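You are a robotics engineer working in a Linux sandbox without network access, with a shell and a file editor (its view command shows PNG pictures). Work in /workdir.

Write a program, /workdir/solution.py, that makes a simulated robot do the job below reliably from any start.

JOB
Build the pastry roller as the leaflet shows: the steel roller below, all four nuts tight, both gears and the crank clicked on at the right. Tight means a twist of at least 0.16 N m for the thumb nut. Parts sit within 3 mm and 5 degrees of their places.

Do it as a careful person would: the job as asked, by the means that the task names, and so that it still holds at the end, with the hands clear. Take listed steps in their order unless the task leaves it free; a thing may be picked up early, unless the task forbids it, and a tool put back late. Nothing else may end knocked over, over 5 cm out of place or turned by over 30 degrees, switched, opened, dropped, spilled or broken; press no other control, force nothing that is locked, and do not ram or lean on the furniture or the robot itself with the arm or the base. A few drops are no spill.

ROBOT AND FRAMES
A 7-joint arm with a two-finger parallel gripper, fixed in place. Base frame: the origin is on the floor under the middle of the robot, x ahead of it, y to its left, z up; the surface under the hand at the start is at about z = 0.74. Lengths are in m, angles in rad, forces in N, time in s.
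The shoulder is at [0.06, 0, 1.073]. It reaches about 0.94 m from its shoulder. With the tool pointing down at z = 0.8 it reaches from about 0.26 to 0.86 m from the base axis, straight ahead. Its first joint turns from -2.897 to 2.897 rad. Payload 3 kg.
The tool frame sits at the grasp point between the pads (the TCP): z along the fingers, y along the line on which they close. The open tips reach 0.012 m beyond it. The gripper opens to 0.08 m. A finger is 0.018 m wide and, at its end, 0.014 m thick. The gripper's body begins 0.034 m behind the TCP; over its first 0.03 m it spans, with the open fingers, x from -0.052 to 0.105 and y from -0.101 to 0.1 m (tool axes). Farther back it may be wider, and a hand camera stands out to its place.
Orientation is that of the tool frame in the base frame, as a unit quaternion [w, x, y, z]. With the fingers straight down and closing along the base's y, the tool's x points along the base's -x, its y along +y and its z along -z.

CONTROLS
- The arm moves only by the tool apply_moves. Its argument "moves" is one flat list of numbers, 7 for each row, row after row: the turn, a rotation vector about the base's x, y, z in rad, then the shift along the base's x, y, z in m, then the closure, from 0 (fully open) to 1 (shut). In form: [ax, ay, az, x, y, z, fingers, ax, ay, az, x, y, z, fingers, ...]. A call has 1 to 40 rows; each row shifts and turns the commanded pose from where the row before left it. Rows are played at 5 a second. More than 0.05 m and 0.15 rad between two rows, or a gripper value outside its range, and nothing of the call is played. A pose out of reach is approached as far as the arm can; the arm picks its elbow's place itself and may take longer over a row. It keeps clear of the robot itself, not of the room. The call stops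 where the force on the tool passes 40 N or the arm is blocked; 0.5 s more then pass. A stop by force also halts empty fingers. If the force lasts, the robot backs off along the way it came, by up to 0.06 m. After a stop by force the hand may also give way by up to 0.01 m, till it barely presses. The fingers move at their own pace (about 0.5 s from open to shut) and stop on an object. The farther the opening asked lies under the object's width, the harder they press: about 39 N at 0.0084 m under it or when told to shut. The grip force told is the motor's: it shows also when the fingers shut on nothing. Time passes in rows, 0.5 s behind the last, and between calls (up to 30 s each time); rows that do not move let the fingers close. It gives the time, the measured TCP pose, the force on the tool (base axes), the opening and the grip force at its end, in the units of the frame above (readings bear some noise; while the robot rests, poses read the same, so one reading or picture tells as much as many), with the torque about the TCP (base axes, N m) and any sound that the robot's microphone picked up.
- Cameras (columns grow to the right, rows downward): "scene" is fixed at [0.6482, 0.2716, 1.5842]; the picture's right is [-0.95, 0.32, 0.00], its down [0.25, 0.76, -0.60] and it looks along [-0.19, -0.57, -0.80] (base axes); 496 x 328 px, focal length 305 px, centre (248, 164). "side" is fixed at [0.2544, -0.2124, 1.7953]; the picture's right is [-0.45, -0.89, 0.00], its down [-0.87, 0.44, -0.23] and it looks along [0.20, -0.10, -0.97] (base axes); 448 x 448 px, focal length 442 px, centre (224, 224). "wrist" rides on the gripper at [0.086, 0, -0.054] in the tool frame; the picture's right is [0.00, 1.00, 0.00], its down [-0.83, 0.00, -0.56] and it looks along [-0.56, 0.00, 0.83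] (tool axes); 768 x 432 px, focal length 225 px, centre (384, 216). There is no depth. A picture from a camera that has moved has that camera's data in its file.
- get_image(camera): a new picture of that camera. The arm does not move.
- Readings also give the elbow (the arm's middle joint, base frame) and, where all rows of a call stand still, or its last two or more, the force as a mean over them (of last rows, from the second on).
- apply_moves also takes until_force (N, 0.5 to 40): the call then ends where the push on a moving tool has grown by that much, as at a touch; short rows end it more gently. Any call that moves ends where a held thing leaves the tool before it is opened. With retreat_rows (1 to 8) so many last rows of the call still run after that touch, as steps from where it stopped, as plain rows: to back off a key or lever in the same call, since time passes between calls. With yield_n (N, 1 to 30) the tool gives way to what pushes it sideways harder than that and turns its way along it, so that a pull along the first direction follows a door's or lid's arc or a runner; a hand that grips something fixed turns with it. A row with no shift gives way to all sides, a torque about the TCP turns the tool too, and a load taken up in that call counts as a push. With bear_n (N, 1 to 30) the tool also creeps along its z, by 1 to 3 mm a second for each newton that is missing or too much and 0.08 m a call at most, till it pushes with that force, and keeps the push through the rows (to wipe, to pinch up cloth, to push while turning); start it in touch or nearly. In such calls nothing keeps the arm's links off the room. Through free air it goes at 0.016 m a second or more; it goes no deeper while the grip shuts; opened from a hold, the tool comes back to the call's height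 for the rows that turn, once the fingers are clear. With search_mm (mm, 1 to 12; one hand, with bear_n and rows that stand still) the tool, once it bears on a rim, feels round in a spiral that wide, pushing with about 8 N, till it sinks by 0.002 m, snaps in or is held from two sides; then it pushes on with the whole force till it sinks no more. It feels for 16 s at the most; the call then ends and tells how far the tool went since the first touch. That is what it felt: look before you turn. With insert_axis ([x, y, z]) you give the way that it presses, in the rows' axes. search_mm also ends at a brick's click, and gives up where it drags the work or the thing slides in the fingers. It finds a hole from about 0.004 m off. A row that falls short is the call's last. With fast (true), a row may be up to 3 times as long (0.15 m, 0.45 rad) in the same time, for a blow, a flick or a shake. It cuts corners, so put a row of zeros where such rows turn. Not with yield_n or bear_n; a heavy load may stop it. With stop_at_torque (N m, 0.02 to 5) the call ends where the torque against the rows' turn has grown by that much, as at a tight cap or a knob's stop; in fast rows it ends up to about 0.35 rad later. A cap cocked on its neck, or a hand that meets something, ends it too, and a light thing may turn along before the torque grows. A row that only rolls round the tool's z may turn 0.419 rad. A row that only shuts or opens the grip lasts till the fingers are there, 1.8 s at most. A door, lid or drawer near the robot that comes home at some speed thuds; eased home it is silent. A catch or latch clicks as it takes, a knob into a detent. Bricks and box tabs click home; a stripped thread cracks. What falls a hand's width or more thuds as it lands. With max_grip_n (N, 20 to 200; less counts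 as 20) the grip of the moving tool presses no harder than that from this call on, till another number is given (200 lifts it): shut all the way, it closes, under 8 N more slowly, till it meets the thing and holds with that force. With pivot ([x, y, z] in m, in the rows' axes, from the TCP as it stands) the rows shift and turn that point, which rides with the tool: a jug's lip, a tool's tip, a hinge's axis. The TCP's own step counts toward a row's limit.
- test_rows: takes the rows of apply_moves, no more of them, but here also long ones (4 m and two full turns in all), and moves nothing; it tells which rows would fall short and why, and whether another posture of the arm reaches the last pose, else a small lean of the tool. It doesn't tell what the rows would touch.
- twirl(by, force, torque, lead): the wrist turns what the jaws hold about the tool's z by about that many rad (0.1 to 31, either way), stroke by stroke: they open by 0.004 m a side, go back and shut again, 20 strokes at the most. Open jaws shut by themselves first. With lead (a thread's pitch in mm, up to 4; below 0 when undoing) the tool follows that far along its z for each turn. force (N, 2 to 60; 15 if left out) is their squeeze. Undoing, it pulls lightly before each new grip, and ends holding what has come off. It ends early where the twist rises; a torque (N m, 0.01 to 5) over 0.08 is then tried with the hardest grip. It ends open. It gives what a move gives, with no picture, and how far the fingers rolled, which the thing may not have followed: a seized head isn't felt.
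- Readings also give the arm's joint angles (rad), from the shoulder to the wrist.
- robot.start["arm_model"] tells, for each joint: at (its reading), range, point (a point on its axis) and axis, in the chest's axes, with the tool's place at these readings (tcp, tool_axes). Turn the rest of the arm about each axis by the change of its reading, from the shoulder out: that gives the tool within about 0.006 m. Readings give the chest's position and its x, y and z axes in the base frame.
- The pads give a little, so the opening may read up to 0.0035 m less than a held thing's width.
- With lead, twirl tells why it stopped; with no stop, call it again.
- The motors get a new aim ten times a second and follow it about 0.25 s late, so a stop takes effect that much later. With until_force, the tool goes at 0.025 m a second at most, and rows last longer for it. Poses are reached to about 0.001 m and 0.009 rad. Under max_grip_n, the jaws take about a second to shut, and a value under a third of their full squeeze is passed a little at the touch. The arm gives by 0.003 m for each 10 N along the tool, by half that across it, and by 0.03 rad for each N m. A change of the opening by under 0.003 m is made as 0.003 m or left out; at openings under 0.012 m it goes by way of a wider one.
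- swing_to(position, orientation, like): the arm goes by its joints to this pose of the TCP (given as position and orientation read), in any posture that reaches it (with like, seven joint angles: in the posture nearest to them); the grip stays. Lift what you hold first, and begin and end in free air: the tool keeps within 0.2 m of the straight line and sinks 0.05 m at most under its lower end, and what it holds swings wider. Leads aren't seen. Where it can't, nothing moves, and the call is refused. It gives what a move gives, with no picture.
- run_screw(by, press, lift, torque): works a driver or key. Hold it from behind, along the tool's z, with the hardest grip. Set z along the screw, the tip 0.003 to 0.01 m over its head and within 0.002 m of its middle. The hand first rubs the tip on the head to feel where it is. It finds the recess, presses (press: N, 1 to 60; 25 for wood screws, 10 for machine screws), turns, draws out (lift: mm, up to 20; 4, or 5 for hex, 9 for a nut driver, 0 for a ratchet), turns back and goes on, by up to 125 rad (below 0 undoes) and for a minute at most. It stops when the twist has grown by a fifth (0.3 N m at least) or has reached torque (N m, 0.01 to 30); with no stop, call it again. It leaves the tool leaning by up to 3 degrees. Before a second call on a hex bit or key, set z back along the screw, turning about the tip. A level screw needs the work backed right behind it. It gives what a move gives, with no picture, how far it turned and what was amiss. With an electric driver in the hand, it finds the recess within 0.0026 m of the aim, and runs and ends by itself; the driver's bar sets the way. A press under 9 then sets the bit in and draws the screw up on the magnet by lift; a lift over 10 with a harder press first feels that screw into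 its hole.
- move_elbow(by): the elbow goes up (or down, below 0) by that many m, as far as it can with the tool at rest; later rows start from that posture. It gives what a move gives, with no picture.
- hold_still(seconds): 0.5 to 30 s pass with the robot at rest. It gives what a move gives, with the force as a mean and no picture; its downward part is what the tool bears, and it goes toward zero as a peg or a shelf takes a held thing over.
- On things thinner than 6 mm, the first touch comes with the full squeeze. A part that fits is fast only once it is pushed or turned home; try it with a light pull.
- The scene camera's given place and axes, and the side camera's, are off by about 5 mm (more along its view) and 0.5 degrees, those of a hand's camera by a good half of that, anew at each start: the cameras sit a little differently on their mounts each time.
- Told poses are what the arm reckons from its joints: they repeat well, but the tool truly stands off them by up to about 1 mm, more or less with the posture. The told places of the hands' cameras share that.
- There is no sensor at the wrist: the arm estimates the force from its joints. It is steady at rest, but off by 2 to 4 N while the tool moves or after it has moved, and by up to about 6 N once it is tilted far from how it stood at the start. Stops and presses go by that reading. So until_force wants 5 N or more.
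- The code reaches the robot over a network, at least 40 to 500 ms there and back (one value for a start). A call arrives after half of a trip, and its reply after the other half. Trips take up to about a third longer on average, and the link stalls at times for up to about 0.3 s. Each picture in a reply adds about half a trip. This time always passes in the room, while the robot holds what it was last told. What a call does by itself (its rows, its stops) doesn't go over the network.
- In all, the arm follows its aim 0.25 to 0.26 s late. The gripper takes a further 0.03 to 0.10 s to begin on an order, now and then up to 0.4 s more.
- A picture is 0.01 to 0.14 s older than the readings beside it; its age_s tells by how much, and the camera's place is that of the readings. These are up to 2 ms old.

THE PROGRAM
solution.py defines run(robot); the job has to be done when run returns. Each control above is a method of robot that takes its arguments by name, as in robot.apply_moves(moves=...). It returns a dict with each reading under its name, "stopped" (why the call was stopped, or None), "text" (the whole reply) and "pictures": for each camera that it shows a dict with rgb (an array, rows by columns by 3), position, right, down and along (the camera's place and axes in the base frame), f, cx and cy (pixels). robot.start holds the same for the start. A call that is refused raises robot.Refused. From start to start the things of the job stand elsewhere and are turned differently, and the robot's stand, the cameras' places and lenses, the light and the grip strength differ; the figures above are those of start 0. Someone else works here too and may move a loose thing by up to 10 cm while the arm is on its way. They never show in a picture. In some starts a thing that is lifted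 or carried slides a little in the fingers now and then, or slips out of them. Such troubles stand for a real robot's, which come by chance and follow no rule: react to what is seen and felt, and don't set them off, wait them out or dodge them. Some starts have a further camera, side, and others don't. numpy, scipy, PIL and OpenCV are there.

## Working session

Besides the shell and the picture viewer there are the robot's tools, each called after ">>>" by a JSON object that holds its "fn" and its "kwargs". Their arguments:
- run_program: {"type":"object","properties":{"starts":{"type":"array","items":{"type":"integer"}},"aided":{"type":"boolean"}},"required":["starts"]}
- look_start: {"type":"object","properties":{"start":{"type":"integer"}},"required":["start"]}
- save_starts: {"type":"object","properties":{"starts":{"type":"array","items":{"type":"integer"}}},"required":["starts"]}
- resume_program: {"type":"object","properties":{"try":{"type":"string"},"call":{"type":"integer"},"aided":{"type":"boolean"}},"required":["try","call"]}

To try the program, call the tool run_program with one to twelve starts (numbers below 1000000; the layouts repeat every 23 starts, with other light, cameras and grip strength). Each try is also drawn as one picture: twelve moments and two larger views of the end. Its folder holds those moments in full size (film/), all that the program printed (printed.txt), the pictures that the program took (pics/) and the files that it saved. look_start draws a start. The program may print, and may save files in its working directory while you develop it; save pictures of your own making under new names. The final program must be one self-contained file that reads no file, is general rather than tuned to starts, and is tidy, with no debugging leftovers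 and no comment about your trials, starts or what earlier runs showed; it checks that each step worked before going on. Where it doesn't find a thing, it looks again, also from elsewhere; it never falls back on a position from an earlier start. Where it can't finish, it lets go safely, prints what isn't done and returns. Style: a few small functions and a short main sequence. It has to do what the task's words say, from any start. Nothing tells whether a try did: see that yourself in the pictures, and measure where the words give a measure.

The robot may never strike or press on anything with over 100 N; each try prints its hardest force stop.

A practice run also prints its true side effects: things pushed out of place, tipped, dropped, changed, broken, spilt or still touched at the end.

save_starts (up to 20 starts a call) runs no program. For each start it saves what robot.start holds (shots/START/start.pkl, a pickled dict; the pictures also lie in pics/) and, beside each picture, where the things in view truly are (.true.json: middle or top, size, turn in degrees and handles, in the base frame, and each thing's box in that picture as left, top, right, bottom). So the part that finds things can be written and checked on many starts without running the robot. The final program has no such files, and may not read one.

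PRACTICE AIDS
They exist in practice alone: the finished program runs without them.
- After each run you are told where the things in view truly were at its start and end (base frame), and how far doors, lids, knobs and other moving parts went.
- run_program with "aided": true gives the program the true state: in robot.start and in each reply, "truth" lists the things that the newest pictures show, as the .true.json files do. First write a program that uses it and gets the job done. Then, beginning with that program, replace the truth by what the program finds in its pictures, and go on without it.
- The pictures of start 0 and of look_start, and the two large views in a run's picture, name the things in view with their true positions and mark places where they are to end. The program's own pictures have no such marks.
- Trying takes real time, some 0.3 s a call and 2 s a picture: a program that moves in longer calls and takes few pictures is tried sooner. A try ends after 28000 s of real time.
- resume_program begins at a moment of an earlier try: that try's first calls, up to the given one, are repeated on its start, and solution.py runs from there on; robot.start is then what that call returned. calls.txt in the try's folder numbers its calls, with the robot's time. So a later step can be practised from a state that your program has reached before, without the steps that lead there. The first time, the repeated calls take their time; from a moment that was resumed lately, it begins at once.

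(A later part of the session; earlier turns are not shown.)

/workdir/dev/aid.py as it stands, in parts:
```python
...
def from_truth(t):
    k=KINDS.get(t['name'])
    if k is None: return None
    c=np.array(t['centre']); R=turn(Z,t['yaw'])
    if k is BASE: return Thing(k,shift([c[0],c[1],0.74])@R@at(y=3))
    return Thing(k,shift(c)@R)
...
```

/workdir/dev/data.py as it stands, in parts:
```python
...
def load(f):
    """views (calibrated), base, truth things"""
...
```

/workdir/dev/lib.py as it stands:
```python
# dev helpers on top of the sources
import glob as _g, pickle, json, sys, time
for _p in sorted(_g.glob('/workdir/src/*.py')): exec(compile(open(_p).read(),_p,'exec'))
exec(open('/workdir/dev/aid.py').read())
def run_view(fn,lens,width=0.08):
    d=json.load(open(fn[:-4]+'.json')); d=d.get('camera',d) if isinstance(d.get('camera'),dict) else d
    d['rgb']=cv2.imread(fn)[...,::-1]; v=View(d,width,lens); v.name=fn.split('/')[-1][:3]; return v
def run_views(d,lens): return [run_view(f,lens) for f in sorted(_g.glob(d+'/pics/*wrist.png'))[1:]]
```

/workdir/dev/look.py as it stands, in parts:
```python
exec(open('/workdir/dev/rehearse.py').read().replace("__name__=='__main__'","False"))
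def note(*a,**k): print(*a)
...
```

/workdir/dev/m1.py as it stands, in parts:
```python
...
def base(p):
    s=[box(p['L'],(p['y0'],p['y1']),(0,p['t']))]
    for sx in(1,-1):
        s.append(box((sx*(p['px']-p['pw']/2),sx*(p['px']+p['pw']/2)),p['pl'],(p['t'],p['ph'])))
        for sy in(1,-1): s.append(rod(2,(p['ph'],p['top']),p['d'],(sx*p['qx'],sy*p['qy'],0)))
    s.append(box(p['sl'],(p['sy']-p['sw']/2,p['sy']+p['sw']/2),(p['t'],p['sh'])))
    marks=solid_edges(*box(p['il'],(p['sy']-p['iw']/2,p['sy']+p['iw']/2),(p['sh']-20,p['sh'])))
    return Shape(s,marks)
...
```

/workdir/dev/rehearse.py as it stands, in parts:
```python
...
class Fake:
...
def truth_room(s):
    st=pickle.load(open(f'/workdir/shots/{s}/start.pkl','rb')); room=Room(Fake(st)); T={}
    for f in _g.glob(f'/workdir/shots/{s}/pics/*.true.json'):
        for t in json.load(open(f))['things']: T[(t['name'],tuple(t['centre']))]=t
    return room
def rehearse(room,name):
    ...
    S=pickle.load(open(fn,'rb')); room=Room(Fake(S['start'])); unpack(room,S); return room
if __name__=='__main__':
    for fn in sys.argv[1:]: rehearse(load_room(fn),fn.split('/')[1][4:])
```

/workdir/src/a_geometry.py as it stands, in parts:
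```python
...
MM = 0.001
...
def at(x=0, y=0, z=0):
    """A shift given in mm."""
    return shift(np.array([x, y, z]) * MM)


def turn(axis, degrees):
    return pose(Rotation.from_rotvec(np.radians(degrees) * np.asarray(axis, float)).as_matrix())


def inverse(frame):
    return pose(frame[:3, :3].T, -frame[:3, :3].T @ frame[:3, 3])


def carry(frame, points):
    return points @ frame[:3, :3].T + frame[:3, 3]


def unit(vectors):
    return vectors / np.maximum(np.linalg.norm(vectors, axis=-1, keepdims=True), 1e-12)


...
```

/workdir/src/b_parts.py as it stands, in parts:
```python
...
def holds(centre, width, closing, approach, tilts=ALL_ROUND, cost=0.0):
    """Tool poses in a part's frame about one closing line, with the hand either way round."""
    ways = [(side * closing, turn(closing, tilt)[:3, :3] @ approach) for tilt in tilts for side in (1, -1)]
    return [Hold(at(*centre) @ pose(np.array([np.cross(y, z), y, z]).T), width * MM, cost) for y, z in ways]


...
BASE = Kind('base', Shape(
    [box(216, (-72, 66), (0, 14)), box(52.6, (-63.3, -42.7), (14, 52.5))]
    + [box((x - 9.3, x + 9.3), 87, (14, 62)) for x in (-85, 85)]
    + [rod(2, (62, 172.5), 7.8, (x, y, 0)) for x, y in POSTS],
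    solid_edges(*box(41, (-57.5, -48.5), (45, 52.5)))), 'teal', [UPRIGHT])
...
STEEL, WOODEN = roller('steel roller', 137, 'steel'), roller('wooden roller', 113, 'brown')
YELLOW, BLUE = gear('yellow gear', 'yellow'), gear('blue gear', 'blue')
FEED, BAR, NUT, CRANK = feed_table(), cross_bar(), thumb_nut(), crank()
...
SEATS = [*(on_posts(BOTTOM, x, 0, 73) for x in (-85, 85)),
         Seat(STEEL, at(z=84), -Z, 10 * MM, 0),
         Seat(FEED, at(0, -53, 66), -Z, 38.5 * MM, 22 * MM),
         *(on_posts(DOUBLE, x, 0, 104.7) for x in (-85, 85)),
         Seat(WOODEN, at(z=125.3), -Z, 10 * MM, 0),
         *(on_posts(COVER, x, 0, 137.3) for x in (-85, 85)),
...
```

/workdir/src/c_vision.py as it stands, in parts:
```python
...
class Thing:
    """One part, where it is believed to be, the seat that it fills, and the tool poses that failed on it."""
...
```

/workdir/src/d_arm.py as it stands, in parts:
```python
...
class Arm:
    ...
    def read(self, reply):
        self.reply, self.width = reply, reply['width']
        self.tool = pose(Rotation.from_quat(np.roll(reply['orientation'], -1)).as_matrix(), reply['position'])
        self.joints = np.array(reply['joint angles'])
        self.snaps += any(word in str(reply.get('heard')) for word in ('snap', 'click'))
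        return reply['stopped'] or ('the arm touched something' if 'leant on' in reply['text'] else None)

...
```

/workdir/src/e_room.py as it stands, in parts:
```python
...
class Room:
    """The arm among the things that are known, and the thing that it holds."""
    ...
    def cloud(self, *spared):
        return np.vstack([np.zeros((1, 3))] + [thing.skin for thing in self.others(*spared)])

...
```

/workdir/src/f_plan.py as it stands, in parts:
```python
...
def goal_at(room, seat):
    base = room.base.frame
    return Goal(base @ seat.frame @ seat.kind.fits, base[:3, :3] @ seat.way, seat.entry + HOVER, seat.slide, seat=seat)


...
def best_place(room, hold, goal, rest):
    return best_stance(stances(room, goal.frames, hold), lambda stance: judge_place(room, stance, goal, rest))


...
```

>>> {"fn": "run_program", "kwargs": {"starts": [46,6,8], "aided": true}}

```text
start 46: the program ran to its end; ended at 511 s after 252 calls; force stops 0; side effects: none; picture: runs/025_start46/film.png
truly, at the start (base frame, m): roller base middle [0.518, -0.404, 0.826], turned -135.0 degrees; bottom bearing middle [0.612, -0.235, 0.751], turned -64.0 degrees; bottom bearing middle [0.826, -0.346, 0.751], turned 141.0 degrees; double bearing middle [0.66, -0.309, 0.761], turned -87.0 degrees; double bearing middle [0.765, -0.385, 0.761], turned -140.0 degrees; bearing cover middle [0.67, -0.144, 0.752], turned -119.0 degrees; bearing cover middle [0.672, 0.018, 0.752], turned -148.0 degrees; steel roller middle [0.367, -0.251, 0.768], turned 136.0 degrees; wooden roller middle [0.427, -0.292, 0.768], turned 136.0 degrees; feed table middle [0.805, -0.229, 0.792], turned 11.0 degrees; cross bar middle [0.542, -0.062, 0.756], turned -135.0 degrees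; cross bar middle [0.579, -0.099, 0.756], turned -135.0 degrees; yellow gear middle [0.212, -0.531, 0.768], turned 133.0 degrees; blue gear middle [0.174, -0.566, 0.768], turned 133.0 degrees; thumb nut middle [0.288, -0.392, 0.748], turned 125.0 degrees; thumb nut middle [0.209, -0.427, 0.748], turned -31.0 degrees
truly, at the end (base frame, m): roller base middle [0.518, -0.404, 0.826], turned -135.0 degrees; bottom bearing middle [0.58, -0.346, 0.813], turned -135.0 degrees; bottom bearing middle [0.46, -0.467, 0.813], turned 44.0 degrees; double bearing middle [0.652, -0.312, 0.761], turned -88.0 degrees; double bearing middle [0.608, -0.223, 0.761], turned -180.0 degrees; bearing cover middle [0.67, -0.144, 0.752], turned -119.0 degrees; bearing cover middle [0.672, 0.018, 0.752], turned -148.0 degrees; steel roller middle [0.506, -0.421, 0.824], turned 135.0 degrees; wooden roller middle [0.375, -0.243, 0.768], turned 136.0 degrees; feed table middle [0.482, -0.369, 0.806], turned 45.0 degrees; cross bar middle [0.542, -0.062, 0.756], turned -135.0 degrees; cross bar middle [0.579, -0.099, 0.756], turned -135.0 degrees; yellow gear middle [0.212, -0.531, 0.768], turned 133.0 degrees; blue gear middle [0.174, -0.566, 0.768], turned 133.0 degrees; thumb nut middle [0.288, -0.392, 0.748], turned 125.0 degrees; thumb nut middle [0.209, -0.427, 0.748], turned -31.0 degrees
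feed table: the feed table slipped out
feed table: the double bearing slipped out
feed table: the feed table cannot be gripped
feed table: the feed table cannot be gripped
feed table: the feed table cannot be gripped
feed table: the feed table cannot be gripped
GAVE UP the feed table is not fitted

start 6: the program ran to its end; ended at 1451 s after 561 calls; force stops 0; side effects: none; picture: runs/025_start6/film.png
truly, at the start (base frame, m): roller base middle [0.628, -0.2, 0.826], turned -74.0 degrees; bottom bearing middle [0.798, 0.172, 0.751], turned -21.0 degrees; bottom bearing middle [0.617, 0.033, 0.751], turned -85.0 degrees; double bearing middle [0.592, 0.108, 0.761], turned -13.0 degrees; double bearing middle [0.715, 0.131, 0.761], turned 87.0 degrees; bearing cover middle [0.633, -0.026, 0.752], turned 65.0 degrees; bearing cover middle [0.52, 0.038, 0.752], turned 19.0 degrees; steel roller middle [0.408, -0.179, 0.768], turned 178.0 degrees; wooden roller middle [0.48, -0.17, 0.768], turned 178.0 degrees; feed table middle [0.473, 0.231, 0.792], turned 156.0 degrees; cross bar middle [0.386, 0.053, 0.756], turned -84.0 degrees; cross bar middle [0.438, 0.058, 0.756], turned -84.0 degrees; yellow gear middle [0.484, -0.476, 0.768], turned -178.0 degrees; blue gear middle [0.487, -0.528, 0.768], turned -178.0 degrees; thumb nut middle [0.417, -0.341, 0.748], turned 61.0 degrees; thumb nut middle [0.398, -0.438, 0.748], turned 94.0 degrees
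truly, at the end (base frame, m): roller base middle [0.627, -0.2, 0.826], turned -74.0 degrees; bottom bearing middle [0.654, -0.281, 0.813], turned -74.0 degrees; bottom bearing middle [0.607, -0.117, 0.813], turned -74.0 degrees; double bearing middle [0.654, -0.281, 0.845], turned -74.0 degrees; double bearing middle [0.607, -0.117, 0.845], turned 106.0 degrees; bearing cover middle [0.654, -0.281, 0.877], turned 106.0 degrees; bearing cover middle [0.607, -0.118, 0.877], turned -74.0 degrees; steel roller middle [0.636, -0.218, 0.824], turned -164.0 degrees; wooden roller middle [0.633, -0.207, 0.865], turned -164.0 degrees; feed table middle [0.58, -0.213, 0.806], turned -74.0 degrees; cross bar middle [0.602, -0.207, 0.893], turned 106.0 degrees; cross bar middle [0.66, -0.191, 0.893], turned -74.0 degrees; yellow gear middle [0.603, 0.034, 0.76], turned 88.0 degrees; blue gear middle [0.487, -0.528, 0.768], turned -178.0 degrees; thumb nut middle [0.624, -0.289, 0.907], turned 174.0 degrees; thumb nut middle [0.682, -0.273, 0.907], turned -87.0 degrees
bottom bearing: the bottom bearing slipped out
bottom bearing: the bottom bearing has moved
thumb nut: the thumb nut is not as it was
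blue gear: the blue gear cannot be gripped
blue gear: the blue gear cannot be gripped
blue gear: the blue gear cannot be gripped
blue gear: the blue gear cannot be gripped
blue gear: the blue gear cannot be gripped
blue gear: the blue gear cannot be gripped
blue gear: the blue gear cannot be gripped
GAVE UP the blue gear is not fitted

start 8: the program crashed; ended at 79 s after 51 calls; force stops 0; side effects: none; picture: runs/025_start8/film.png
truly, at the start (base frame, m): roller base middle [0.345, 0.588, 0.826], turned -1.0 degrees; bottom bearing middle [0.15, 0.476, 0.751], turned 5.0 degrees; bottom bearing middle [0.147, 0.737, 0.751], turned -136.0 degrees; double bearing middle [0.182, 0.62, 0.761], turned -2.0 degrees; double bearing middle [0.06, 0.619, 0.761], turned -59.0 degrees; bearing cover middle [0.043, 0.52, 0.752], turned -16.0 degrees; bearing cover middle [0.038, 0.718, 0.752], turned -141.0 degrees; steel roller middle [0.318, 0.354, 0.768], turned -108.0 degrees; wooden roller middle [0.328, 0.427, 0.768], turned -107.0 degrees; feed table middle [-0.123, 0.599, 0.792], turned -84.0 degrees; cross bar middle [0.033, 0.336, 0.756], turned -7.0 degrees; cross bar middle [0.039, 0.388, 0.756], turned -7.0 degrees; yellow gear middle [0.692, 0.405, 0.768], turned -65.0 degrees; blue gear middle [0.739, 0.427, 0.768], turned -65.0 degrees; thumb nut middle [0.51, 0.338, 0.748], turned 137.0 degrees; thumb nut middle [0.584, 0.476, 0.748], turned -156.0 degrees
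truly, at the end (base frame, m): roller base middle [0.345, 0.588, 0.826], turned -1.0 degrees; bottom bearing middle [0.15, 0.476, 0.751], turned 5.0 degrees; bottom bearing middle [0.147, 0.737, 0.751], turned -136.0 degrees; double bearing middle [0.182, 0.62, 0.761], turned -2.0 degrees; double bearing middle [0.06, 0.619, 0.761], turned -59.0 degrees; bearing cover middle [0.043, 0.52, 0.752], turned -16.0 degrees; bearing cover middle [0.038, 0.718, 0.752], turned -141.0 degrees; steel roller middle [0.318, 0.354, 0.768], turned -108.0 degrees; wooden roller middle [0.328, 0.427, 0.768], turned -107.0 degrees; feed table middle [-0.123, 0.599, 0.792], turned -84.0 degrees; cross bar middle [0.033, 0.336, 0.756], turned -7.0 degrees; cross bar middle [0.039, 0.388, 0.756], turned -7.0 degrees; yellow gear middle [0.692, 0.405, 0.768], turned -65.0 degrees; blue gear middle [0.739, 0.427, 0.768], turned -65.0 degrees; thumb nut middle [0.51, 0.338, 0.748], turned 137.0 degrees; thumb nut middle [0.584, 0.476, 0.748], turned -156.0 degrees
Traceback (most recent call last):
  File "solution.py", line 691, in call
    return self.read(getattr(self.robot, control)(**arguments))
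                     ~~~~~~~~~~~~~~~~~~~~~~~~~~~~^^^^^^^^^^^^^
  File "solution.py", line 1461, in call
    try: r=fn(**kw)
           ~~^^^^^^
Refused: it found no way there; nothing moved

The above exception was the direct cause of the following exception:

Traceback (most recent call last):
  File "solution.py", line 1548, in run
    room=dev_room(robot); survey(room); note('missing',[k.name for k in KIT if room.lacks(k)]); dev_build(room)
                          ~~~~~~^^^^^^
  File "solution.py", line 1014, in survey
    search(room, list(KIT), middle, (0.33, 0.55), places=[(view, middle, 0.26) for view in views])
    ~~~~~~^^^^^^^^^^^^^^^^^^^^^^^^^^^^^^^^^^^^^^^^^^^^^^^^^^^^^^^^^^^^^^^^^^^^^^^^^^^^^^^^^^^^^^^^
  File "solution.py", line 945, in search
    views = [look_at(room, point, swing, distance=0.3 + 0.1 * radius) for point in points]
             ~~~~~~~^^^^^^^^^^^^^^^^^^^^^^^^^^^^^^^^^^^^^^^^^^^^^^^^^
  File "solution.py", line 886, in look_at
    room.travel(tool, lowest=0.15)
    ~~~~~~~~~~~^^^^^^^^^^^^^^^^^^^
  File "solution.py", line 858, in travel
    self.expect_free(arm.swing(over))
                     ~~~~~~~~~^^^^^^
  File "solution.py", line 723, in swing
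    return self.act('swing_to', position=goal[:3, 3].tolist(), like=joints.tolist(),
           ~~~~~~~~^^^^^^^^^^^^^^^^^^^^^^^^^^^^^^^^^^^^^^^^^^^^^^^^^^^^^^^^^^^^^^^^^
  File "solution.py", line 697, in act
    stopped = self.call(control, **arguments)
  File "solution.py", line 693, in call
    raise Trouble(f'{control} was refused: {refusal}') from refusal
<run_path>.Trouble: swing_to was refused: it found no way there; nothing moved
```

```bash
cd /workdir; cat > dev/lg.sh <<'E'
# short log of a run
cut -c1-${W:-130} /workdir/runs/$1/log.txt | grep -v "${2:-sight\|base\|relook\|grip\|inspect}"
E
sh dev/lg.sh 025_start46 | tail -22; sh dev/lg.sh 025_start6 | awk '/SEAT 11/,0' | head -60; tail -5 runs/025_start8/calls.log | cut -c1-330; grep swing_to runs/025_start46/calls.log | sed -n '14,16p' | cut -c1-620
```

```text
#45 missing [] 
#45 SEAT 0 bottom bearing cpu 0 wall 0 
#45 plan bottom bearing True 1.4 [127. 127.  0.  0.  0.  6.] 
#63 went 50.8 51.6 [0.4, 1.0, -2.1] 0 
#66 TRUE [-0.4 0.8 -1. ] 
#66 SEAT 1 bottom bearing cpu 7 wall 31 
#66 plan bottom bearing True 6.0 [127. 127.  0.  0.  0.  6.] 
#84 went 50.6 51.6 [0.5, 0.4, -2.2] 0 
#87 TRUE [ 0.3 1.5 -1.3] 
#87 SEAT 2 steel roller cpu 12 wall 57 
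#87 plan steel roller True 1.4 [180.  0.  0.  0.  0.  0.] 
#105 went 1.0 0.0 [-2.2, -0.2, 5.2] 0 
#108 TRUE [20.  0.8 -1.4] 
#108 SEAT 3 feed table cpu 16 wall 75 
#108 plan wooden roller False 2.1 [180.  0.  0.  0.  0.  0.] 
#123 plan feed table True 0.8 [180.  0.  0.  0.  0. 39.] 
#139 TROUBLE the feed table slipped out [24]
#223 plan double bearing False 0.9 [ 119. -119.  16.  0.  0.  16.] 
#233 TROUBLE the double bearing slipped out [26]
#233 plan double bearing False 1.4 [127. 127.  0.  0. 33. 16.] 
#252 GAVE UP the feed table is not fitted 
#386 SEAT 11 thumb nut cpu 72 wall 368 
#386 plan thumb nut True 0.6 [ 0. 180.  0.  0.  0.  6.] 
#404 went 15.0 0.0 [-0.5, 1.8, 1.6] 0 
#407 went 7.8 0.0 [-0.5, 0.9, 1.6] 0 
#414 twirl None 14.992 2.8 
#416 twirl None 14.992 -0.7 
#418 twirl the twist at the wrist rose to the torque asked for 6.405 -1.1 
#420 TRUE [ 162.5 -215. -158.3] 
#420 SEAT 12 thumb nut cpu 82 wall 554 
#420 plan thumb nut True 0.5 [ 0. 180.  0.  0.  0.  6.] 
#425 TROUBLE the thumb nut is not as it was [88]
#425 plan thumb nut True 0.6 [ 0. 180.  0.  0.  0.  6.] 
#443 went 14.2 0.0 [-0.9, 1.4, -0.5] 0 
#446 went 7.0 0.0 [-1.0, 1.5, 0.5] 0 
#453 twirl None 14.992 2.8 
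#455 twirl None 14.992 -0.1 
#457 twirl the twist at the wrist rose to the torque asked for 7.575 0.0 
#459 TRUE [ 163. -275.5 -158.7] 
#459 SEAT 13 thumb nut cpu 91 wall 732 
#459 plan thumb nut True 0.8 [ 0. 180.  0.  0.  0.  6.] 
#477 went 15.7 0.0 [-0.6, 1.4, -0.4] 0 
#480 went 8.3 0.0 [0.0, 1.9, -0.5] 0 
#487 twirl None 14.992 4.0 
#489 twirl None 14.992 2.2 
#491 twirl the twist at the wrist rose to the torque asked for 7.749 1.0 
#493 TRUE [ 1.1 -2.2 1.2] 
#493 SEAT 14 thumb nut cpu 96 wall 892 
#505 plan thumb nut True 0.5 [180.  0.  0.  0.  0.  6.] 
#523 went 14.5 0.0 [-1.8, 2.3, 1.1] 0 
#526 went 8.1 0.0 [-1.0, 2.4, 1.1] 0 
#533 twirl None 14.992 6.2 
#535 twirl None 14.992 4.3 
#537 twirl the twist at the wrist rose to the torque asked for 7.575 3.0 
#539 TRUE [ 1.8 -1.3 1.1] 
#539 SEAT 15 blue gear cpu 103 wall 1052 
#539 plan yellow gear False 1.5 [ 0. 180.  0.  0.  0.  5.] 
#561 GAVE UP the blue gear is not fitted 
#47 swing_to {'position': [-0.1849770312769663, 0.6648085684202931, 1.0021274796257171], 'like': [1.92497585791817, 0.9221389394486095, -0.003211067500503164, 0.7877806560497637, 0.0023534090461240025, 1.7668258964343435, -0.000943518977561985], 'orientation': [0.0953968268720803, 0.8087446337731422, -0.5640231095176381, 0.13678
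#48 apply_moves {'moves': '1 rows'} | t: 77.7 | position: [-0.1852, 0.6645, 1.0018] | orientation: [0.097, 0.809, -0.563, 0.138] | force: [-1.1, -0.5, 0.5] | torque: [0.22, -0.38, -0.07] | width: 0.08 | finger_force: 0.1 | joint angles: [1.902, 0.929, 0.047, 0.78, -0.033, 1.773, 0.012]
#49 get_image {'camera': 'wrist'} | taken
#50 apply_moves {'moves': '1 rows'} | t: 78.7 | position: [-0.185, 0.6645, 1.0] | orientation: [0.097, 0.809, -0.563, 0.138] | force: [-1.7, -0.4, 0.1] | torque: [0.12, -0.51, 0.0] | width: 0.08 | finger_force: 0.1 | joint angles: [1.902, 0.927, 0.049, 0.785, -0.033, 1.768, 0.012]
#51 swing_to REFUSED it found no way there; nothing moved
#68 swing_to {'position': [0.8147689626764727, -0.335643763126398, 0.9541785781795075], 'like': [-0.4001830175914681, 0.8839937445174757, -0.008922992968457413, 1.115164983551659, -0.10168777023179357, 0.8409177172990618, -1.5930185413980036], 'orientation': [0.042481506924115786, -0.5757489362533491, 0.802450560603134, -0.15093568749738837]} | t: 124.0 | position: [0.8149, -0.3351, 0.9543] | orientation: [0.041, -0.576, 0.802, -0.152] | force: [-0.1, 1.9, 0.9] | torque: [-0.26, -0.09, -0.24] | width: 0.036 | finger_force: 0.1 | joint angles: [-0.419, 0.885, 0.023, 1.114, -0.136, 0.843, -1.576]
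#76 swing_to {'position': [0.4600935726196439, -0.4666683042497387, 0.9855539374664009], 'like': [-0.8572918102587422, 0.34572190954962484, -0.002053874564208398, 1.8040225026495087, -0.011826432907745245, 1.1082163355292827, -0.06723682172498523], 'orientation': [-0.05442546916553089, 0.3822842846098685, 0.9221989898200854, 0.021109647586985903]} | t: 140.3 | position: [0.4599, -0.4663, 0.9853] | orientation: [-0.054, 0.382, 0.922, 0.02] | force: [0.8, -0.3, -2.8] | torque: [0.03, 0.07, 0.08] | width: 0.0158 | finger_force: 38.5 | joint angles: [-0.843, 0.342, -0.017, 1.81, -0.009, 1.103, -0.068]
#89 swing_to {'position': [0.38012693529376296, -0.23497126282127334, 0.9516492064566335], 'like': [-0.6281402961372509, -0.2585315756342991, -0.004913859830893675, 2.7013939669108757, -0.004923014814053682, 0.6990459350230641, -1.4326219689439093], 'orientation': [-0.0008785495246567482, -0.39111498720452464, 0.9203413255891523, -0.00037329283314161543]} | t: 157.9 | position: [0.3806, -0.235, 0.9521] | orientation: [0.001, -0.392, 0.92, -0.002] | force: [0.6, 0.1, -0.1] | torque: [-0.14, 0.01, -0.07] | width: 0.0499 | finger_force: 0.1 | joint angles: [-0.606, -0.26, -0.028, 2.704, -0.014, 0.696, -1.428]
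```

View /workdir/runs/025_start6/film.png

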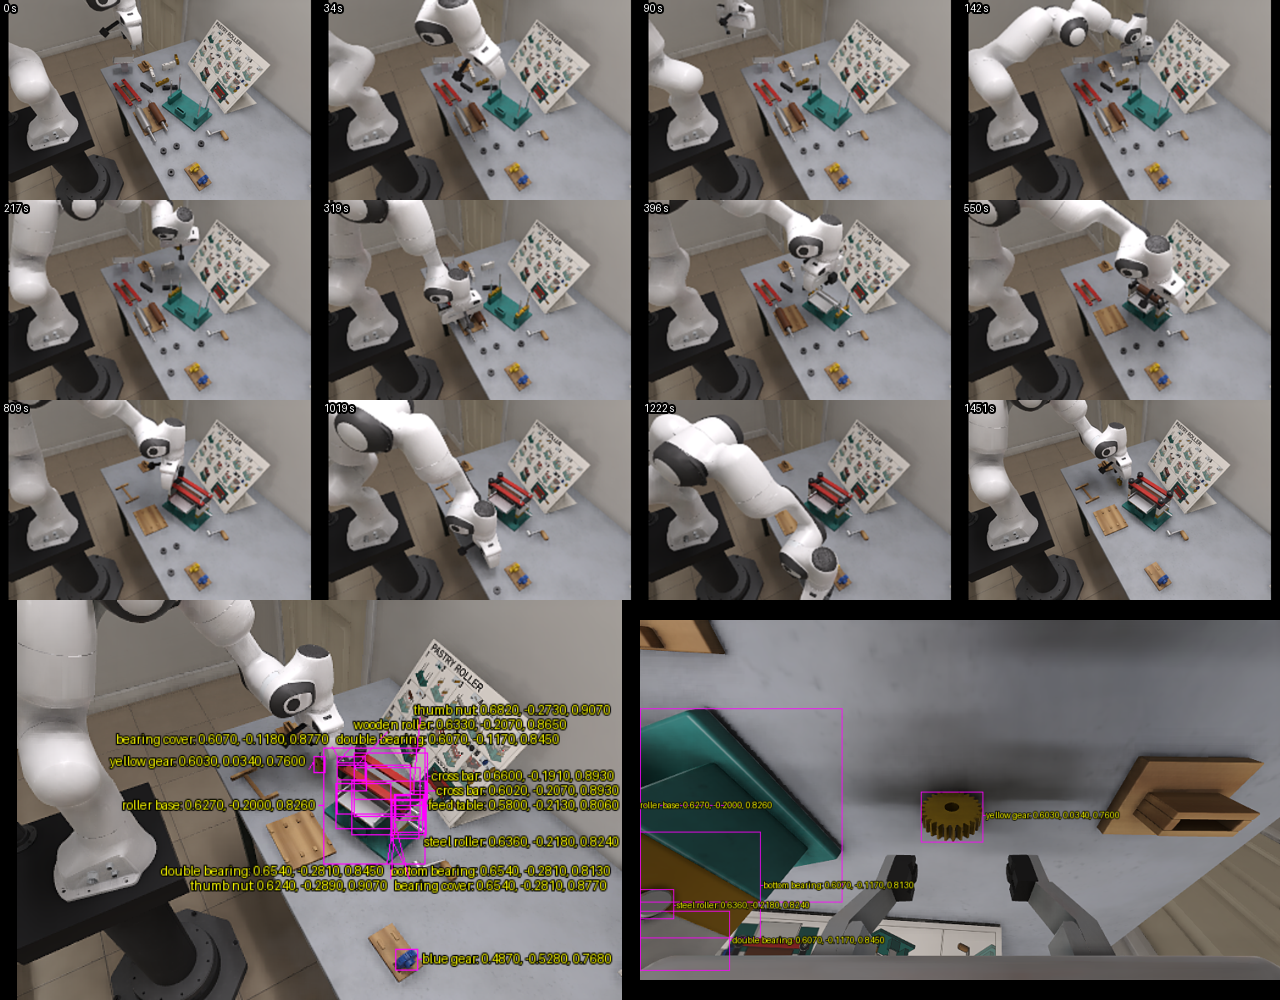

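```bash
cd /workdir; grep -n "^#13[0-9] \|^#22[3-9]\|^#23[0-3]" runs/025_start46/log.txt | cut -c1-100; sed -n '138p;230,232p' runs/025_start46/calls.log | sed 's/joint angles[^|]*//; s/orientation[^|]*//' | cut -c1-420; sh dev/lg.sh 025_start6 "sight\|base\|inspect" | grep -B4 -A3 "TROUBLE" | cut -c1-100;  OMP_NUM_THREADS=1 python3 dev/look.py 025_start46:23 025_start46:24 025_start6:88
```

```text
50:#131 sight 0.75 [0.4 0.8 0.1 0.5 0.1 1. ] [21]
51:#135 sight 0.79 [-0.1 -0.4 0.1 0.1 -0.1 0.2] [22]
52:#135 base 0.77 [ 0. -0.  0. -0. -0.1 -0.6] 
53:#137 sight 0.81 [ 0. -0.  0. -0.1 -0.  0. ] [23]
54:#139 TROUBLE the feed table slipped out [24]
55:#223 plan double bearing False 0.9 [ 119. -119.  16.  0.  0.  16.] 
56:#227 relook 0.86 [-0.  0. -0. -0.3 -0.4 0.3] 
57:#229 grip None -0.2 
58:#231 sight 0.99 [-0.1 0.2 0.1 0.  0.1 1.3] [25]
59:#233 TROUBLE the double bearing slipped out [26]
60:#233 plan double bearing False 1.4 [127. 127.  0.  0. 33. 16.] 
#138 apply_moves {'moves': '1 rows'} | t: 231.0 | position: [0.4815, -0.369, 0.8877] | | force: [-0.1, 0.0, -0.1] | torque: [-0.04, -0.15, -0.01] | width: 0.0166 | finger_force: 0.1 | | stopped in row 1: the held thing left the tool; the commanded pose is now the measured one
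#230 apply_moves {'moves': '4 rows'} | t: 436.1 | position: [0.661, -0.3098, 0.8217] | | force: [-1.1, 0.5, -0.9] | torque: [-0.11, -0.33, -0.08] | width: 0.0158 | finger_force: 38.8 | 
#231 get_image {'camera': 'wrist'} | taken
#232 apply_moves {'moves': '2 rows'} | t: 438.0 | position: [0.6612, -0.3102, 0.8824] | | force: [0.0, 0.4, 0.0] | torque: [-0.24, -0.06, -0.14] | width: 0.0 | finger_force: 30.3 | | stopped in row 2: the held thing left the tool; the commanded pose is now the measured one
#77 SEAT 0 bottom bearing cpu 0 wall 0 
#77 plan bottom bearing True 1.4 [ 127. -127.  0.  0.  0.  6.] 
#81 relook 0.95 [-0.1 0.  0.1 -0.1 -0.1 0.2] 
#83 grip None -0.2 
#88 TROUBLE the bottom bearing slipped out [2]
#88 plan bottom bearing True 1.5 [ 127. -127.  0.  0.  0.  6.] 
#92 relook 0.95 [-0.  0. -0.3 -0.4 -0.6 0.2] 
#94 grip None 0.1 
--
#125 relook 0.34 [ 0.7 -0.  0.1 -0. -1.1 0.6] 
#127 grip None 0.0 
#136 plan bottom bearing True 3.5 [ 91. 91. -52.  0. 33.  6.] 
#140 relook 0.73 [ 0. -0.1 -0. -7.3 -0.1 0.2] 
#141 TROUBLE the bottom bearing has moved [11]
#141 plan bottom bearing True 3.5 [ 91. 91. -52.  0. 33.  6.] 
#145 relook 0.71 [-0. -0.1 -0.  0. -0.1 0.1] 
#147 grip None -0.2 
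--
#420 TRUE [ 162.5 -215. -158.3] 
#420 SEAT 12 thumb nut cpu 82 wall 554 
#420 plan thumb nut True 0.5 [ 0. 180.  0.  0.  0.  6.] 
#424 relook 0.15 [ -0.  0.  0.5  4.1 -11.1  0. ] 
#425 TROUBLE the thumb nut is not as it was [88]
#425 plan thumb nut True 0.6 [ 0. 180.  0.  0.  0.  6.] 
#429 relook 0.73 [ 0.  0.  0.4 1.3 -0.1 -0.1] 
#431 grip None -1.3 
--
#539 SEAT 15 blue gear cpu 103 wall 1052 
#539 plan yellow gear False 1.5 [ 0. 180.  0.  0.  0.  5.] 
#543 relook 0.54 [ 0. -0.  3.4 1.2 -0.6 -0. ] 
#545 grip None -1.0 
#555 TROUBLE the blue gear cannot be gripped [112]
#556 TROUBLE the blue gear cannot be gripped [113]
#557 TROUBLE the blue gear cannot be gripped [114]
#558 TROUBLE the blue gear cannot be gripped [115]
#559 TROUBLE the blue gear cannot be gripped [116]
#560 TROUBLE the blue gear cannot be gripped [117]
#561 TROUBLE the blue gear cannot be gripped [118]
#561 GAVE UP the blue gear is not fitted 
```

View /workdir/tmp/a.png

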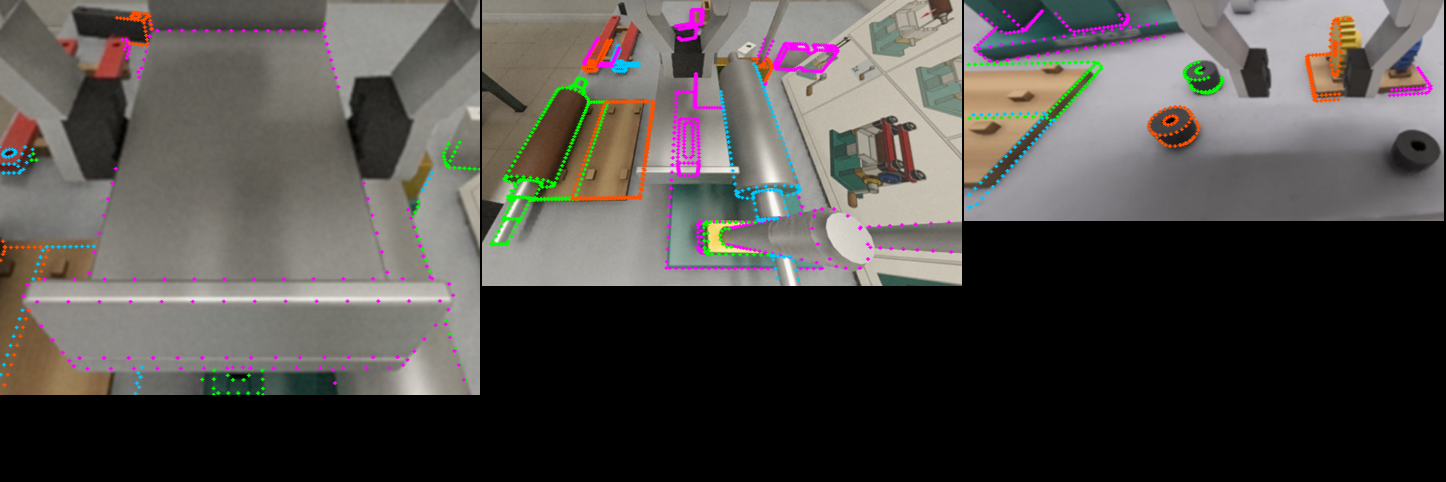

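```bash
cd /workdir; cat > dev/truthroom.py <<'E'
exec(open('/workdir/dev/rehearse.py').read().replace("__name__=='__main__'","False"))
def truth_things(s):
    T={}
    for f in _g.glob(f'/workdir/shots/{s}/pics/*.true.json'):
        for t in json.load(open(f))['things']: T[(t['name'],tuple(np.round(t['centre'],2)))]=t
    return list(T.values())
def truth_room(s):
    st=pickle.load(open(f'/workdir/shots/{s}/start.pkl','rb')); room=Room(Fake(st))
    for t in truth_things(s):
        th=from_truth(t)
        if th is None: continue
        if th.kind in (STEEL,WOODEN): th.frame=th.frame@turn(Z,90)@at(x=-(20.5 if th.kind is STEEL else 8.5))
        if th.kind in (BLUE,YELLOW): th.frame=th.frame@turn(Z,90)@at(x=-4)
        room.things.append(th)
        if th.kind is BASE: room.base=th
    return room
E
cat > tmp/u3.py <<'E'
exec(open('/workdir/dev/truthroom.py').read())
import os
have=sorted(int(d) for d in os.listdir('shots')); lay={}
for s in have: lay.setdefault(s%23,s)
def gh(x,z,t): return holds((x,0,z),41,Y,-Z,(t,))
for L in range(23):
    room=truth_room(lay[L]); B=room.base.frame; room.things=[room.base]
    for seat in SEATS[:15]: t=Thing(seat.kind,B@seat.frame); t.seat=seat; room.things.append(t)
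    out=f'{L:2d} r={np.hypot(B[0,3]-.06,B[1,3]):.2f} out={np.degrees(np.arccos(unit((B[:3,3]-[.06,0,.74]))@B[:3,0])):.0f}'
    for seat in SEATS[15:]:
        goal=goal_at(room,seat); rest=room.cloud()
        if seat.kind is CRANK: out+=' crank %.1f'%min(best_place(room,h,goal,rest).cost for h in CRANK.holds); break
        out+=' '+seat.kind.name[:4]+' '
        for tilt in (15,20,30,40,50,60):
            c=min(best_place(room,h,goal,rest).cost for x,z in ((9.5,3),(12,5),(13,8)) for h in gh(x,z,tilt)); out+=('%.1f '%c if c<99 else ' -  ')
        t=Thing(seat.kind,B@seat.frame); t.seat=seat; room.things.append(t)
    print(out,flush=True)
E
OMP_NUM_THREADS=1 timeout 550 python3 tmp/u3.py
```

```text
 0 r=0.61 out=93 blue 0.6 0.5 0.8 1.1 1.3 1.5  yell  -   -   -  1.1 1.3 1.5  crank 0.2
 1 r=0.62 out=100 blue 0.6 0.5 0.8 1.1 1.3 1.5  yell  -   -   -  1.1 1.3 1.5  crank 0.2
 2 r=0.46 out=106 blue 1.4 1.3 1.5 1.6 1.7 1.9  yell  -   -   -  1.6 1.7 1.7  crank 0.7
 3 r=0.61 out=91 blue 0.6 0.5 0.8 1.1 1.3 1.5  yell  -   -   -  1.1 1.3 1.5  crank 0.2
 4 r=0.63 out=159 blue 1.4 1.4 1.5 1.8 2.1 2.5  yell  -   -   -  1.8 2.2 2.5  crank 0.9
 5 r=0.63 out=98 blue 0.6 0.5 0.8 1.1 1.3 1.5  yell  -   -   -  1.1 1.3 1.5  crank 0.2
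 6 r=0.60 out=55 blue 0.6 0.5 1.1 2.4 5.2  -   yell  -   -   -  3.7  -   -   crank 0.3
 7 r=0.69 out=60 blue 1.7 1.9 3.5 5.4  -   -   yell  -   -   -   -   -   -   crank 0.3
 8 r=0.66 out=65 blue 0.6 0.6 1.9 2.6 5.1  -   yell  -   -   -  3.7  -   -   crank 0.2
 9 r=0.52 out=70 blue 0.5 0.5 0.7 1.0 1.3 1.5  yell  -   -   -  1.0 1.3 1.5  crank 0.3
10 r=0.71 out=77 blue 0.6 0.8 1.9 2.4 5.1 5.6  yell  -   -   -  3.5  -   -   crank 0.2
11 r=0.60 out=84 blue 0.6 0.5 0.8 1.1 1.3 1.5  yell  -   -   -  1.1 1.3 1.5  crank 0.2
12 r=0.50 out=84 blue 0.6 0.5 0.7 1.0 1.3 1.5  yell  -   -   -  1.0 1.3 1.5  crank 0.3
13 r=0.52 out=81 blue 0.6 0.5 0.8 1.1 1.3 1.5  yell  -   -   -  1.1 1.3 1.5  crank 0.2
14 r=0.57 out=97 blue 0.6 0.5 0.8 1.1 1.3 1.5  yell  -   -   -  1.1 1.3 1.5  crank 0.2
15 r=0.73 out=62 blue 2.9 3.3 5.2  -   -   -   yell  -   -   -   -   -   -   crank 0.9
16 r=0.61 out=98 blue 0.6 0.5 0.8 1.1 1.3 1.5  yell  -   -   -  1.1 1.3 1.5  crank 0.2
17 r=0.61 out=75 blue 0.6 0.5 0.8 1.1 1.3 1.9  yell  -   -   -  1.1 1.6 2.8  crank 0.2
18 r=0.59 out=81 blue 0.5 0.5 0.7 1.0 1.3 1.5  yell  -   -   -  1.0 1.3 1.5  crank 0.3
19 r=0.54 out=112 blue 1.0 1.0 1.2 1.4 1.5 1.7  yell  -   -   -  1.3 1.5 1.6  crank 0.3
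20 r=0.55 out=87 blue 0.6 0.5 0.8 1.1 1.3 1.5  yell  -   -   -  1.1 1.3 1.5  crank 0.2
21 r=0.65 out=101 blue 0.6 0.5 0.8 1.1 1.3 1.5  yell  -   -   -  1.1 1.3 1.5  crank 0.2
22 r=0.58 out=74 blue 0.6 0.5 0.8 1.1 1.3 1.5  yell  -   -   -  1.1 1.3 1.7  crank 0.2
```

```bash
cd /workdir; cat > tmp/u3.py <<'E'
exec(open('/workdir/dev/truthroom.py').read())
import os
have=sorted(int(d) for d in os.listdir('shots')); lay={}
for s in have: lay.setdefault(s%23,s)
def contact(h,span):
    xs=np.arange(span[0],span[1]+.01,0.25); p=carry(inverse(h.frame),np.c_[xs,0*xs,0*xs]*MM)/MM
    return ((np.abs(p[:,0])<9)&(p[:,2]>-8)&(p[:,2]<11.6)).sum()*.25
for L in (7,15):
  for first in (True,False):
    room=truth_room(lay[L]); B=room.base.frame; room.things=[room.base]
    for seat in SEATS[:15 if first else 16]: t=Thing(seat.kind,B@seat.frame); t.seat=seat; room.things.append(t)
    seat=SEATS[16]; goal=goal_at(room,seat); rest=room.cloud()
    for name,w,span,xs in (('rim',41,(-6,6),(6,8,10,12,14)),('hub',22,(6,14),(19,20.5))):
      out=f'{L} first={first} {name}'
      for tilt in (10,15,20,25,30,35,40):
        best=(np.inf,)
        for x in xs:
          for z in (0,2,4,6,8):
            for h in holds((x,0,z),w,Y,-Z,(tilt,)):
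                c=contact(h,span)
                if c>=4.5: best=min(best,(round(best_place(room,h,goal,rest).cost,1),-c,x,z))
        if best[0]<99: out+=f' | {tilt}: {best[0]} c={-best[1]} x{best[2]} z{best[3]}'
      print(out,flush=True)
    g=goal._replace(slide=0.036); out='   partway'
    for tilt in (0,10,15,20,30):
        s=min((best_place(room,h,g,rest) for x,z in ((0,5),(5,5),(9,4)) for h in holds((x,0,z),41,Y,-Z,(tilt,))),key=score); out+=f' | {tilt}: {s.cost:.1f} {s.short*1000:.0f}'
    print(out)
E
OMP_NUM_THREADS=1 timeout 550 python3 tmp/u3.py
```

```text
7 first=True rim
7 first=True hub | 20: 4.1 c=6.25 x19 z4 | 25: 4.2 c=6.25 x20.5 z6 | 30: 4.7 c=8.0 x19 z6
   partway | 0: inf 0 | 10: 2.3 36 | 15: 2.7 29 | 20: 3.1 36 | 30: 4.6 13
7 first=False rim
7 first=False hub | 25: 4.4 c=5.0 x19 z0 | 30: 4.9 c=6.75 x19 z2
   partway | 0: inf 0 | 10: 5.0 33 | 15: 3.5 29 | 20: 3.3 36 | 30: 4.7 23
15 first=True rim
15 first=True hub | 20: 4.6 c=5.5 x20.5 z6
   partway | 0: inf 0 | 10: 3.6 36 | 15: 3.9 36 | 20: 4.5 16 | 30: 6.6 20
15 first=False rim
15 first=False hub
   partway | 0: inf 0 | 10: 4.7 33 | 15: 3.9 36 | 20: 4.6 20 | 30: 6.6 26
```

```bash
cd /workdir; ls tmp/*.png | head -30; ls runs/004_start0/pics runs/002_start1/pics | grep png | head -40
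```

```text
tmp/a.png
tmp/b.png
tmp/leaf0.png
tmp/leaf1.png
tmp/leaf10.png
tmp/leaf11.png
tmp/leaf2.png
tmp/leaf3.png
tmp/leaf4.png
tmp/leaf5.png
tmp/leaf6.png
tmp/leaf7.png
tmp/leaf8.png
tmp/leaf9.png
tmp/m_scene0.png
tmp/m_scene1.png
tmp/m_side0.png
tmp/m_side1.png
tmp/m_wrist0.png
tmp/m_wrist1.png
000_scene.png
000_side.png
000_wrist.png
000_scene.png
000_side.png
000_wrist.png
002_wrist.png
005_wrist.png
007_wrist.png
009_wrist.png
011_wrist.png
014_wrist.png
016_wrist.png
018_wrist.png
```

```bash
cd /workdir; python3 - <<'E'
import cv2,numpy as np
ims=[cv2.imread(f'tmp/leaf{i}.png') for i in range(12)]; print([i.shape for i in ims])
ims=[cv2.resize(i,(480,400)) for i in ims[8:12]]
cv2.imwrite('tmp/a.png',np.hstack(ims))
E
```

```text
[(1037, 1843, 3), (1037, 1843, 3), (1037, 1843, 3), (1037, 1843, 3), (1037, 1843, 3), (1037, 1843, 3), (1037, 1843, 3), (1037, 1843, 3), (1037, 1843, 3), (1037, 1843, 3), (1037, 1843, 3), (1037, 1843, 3)]
```

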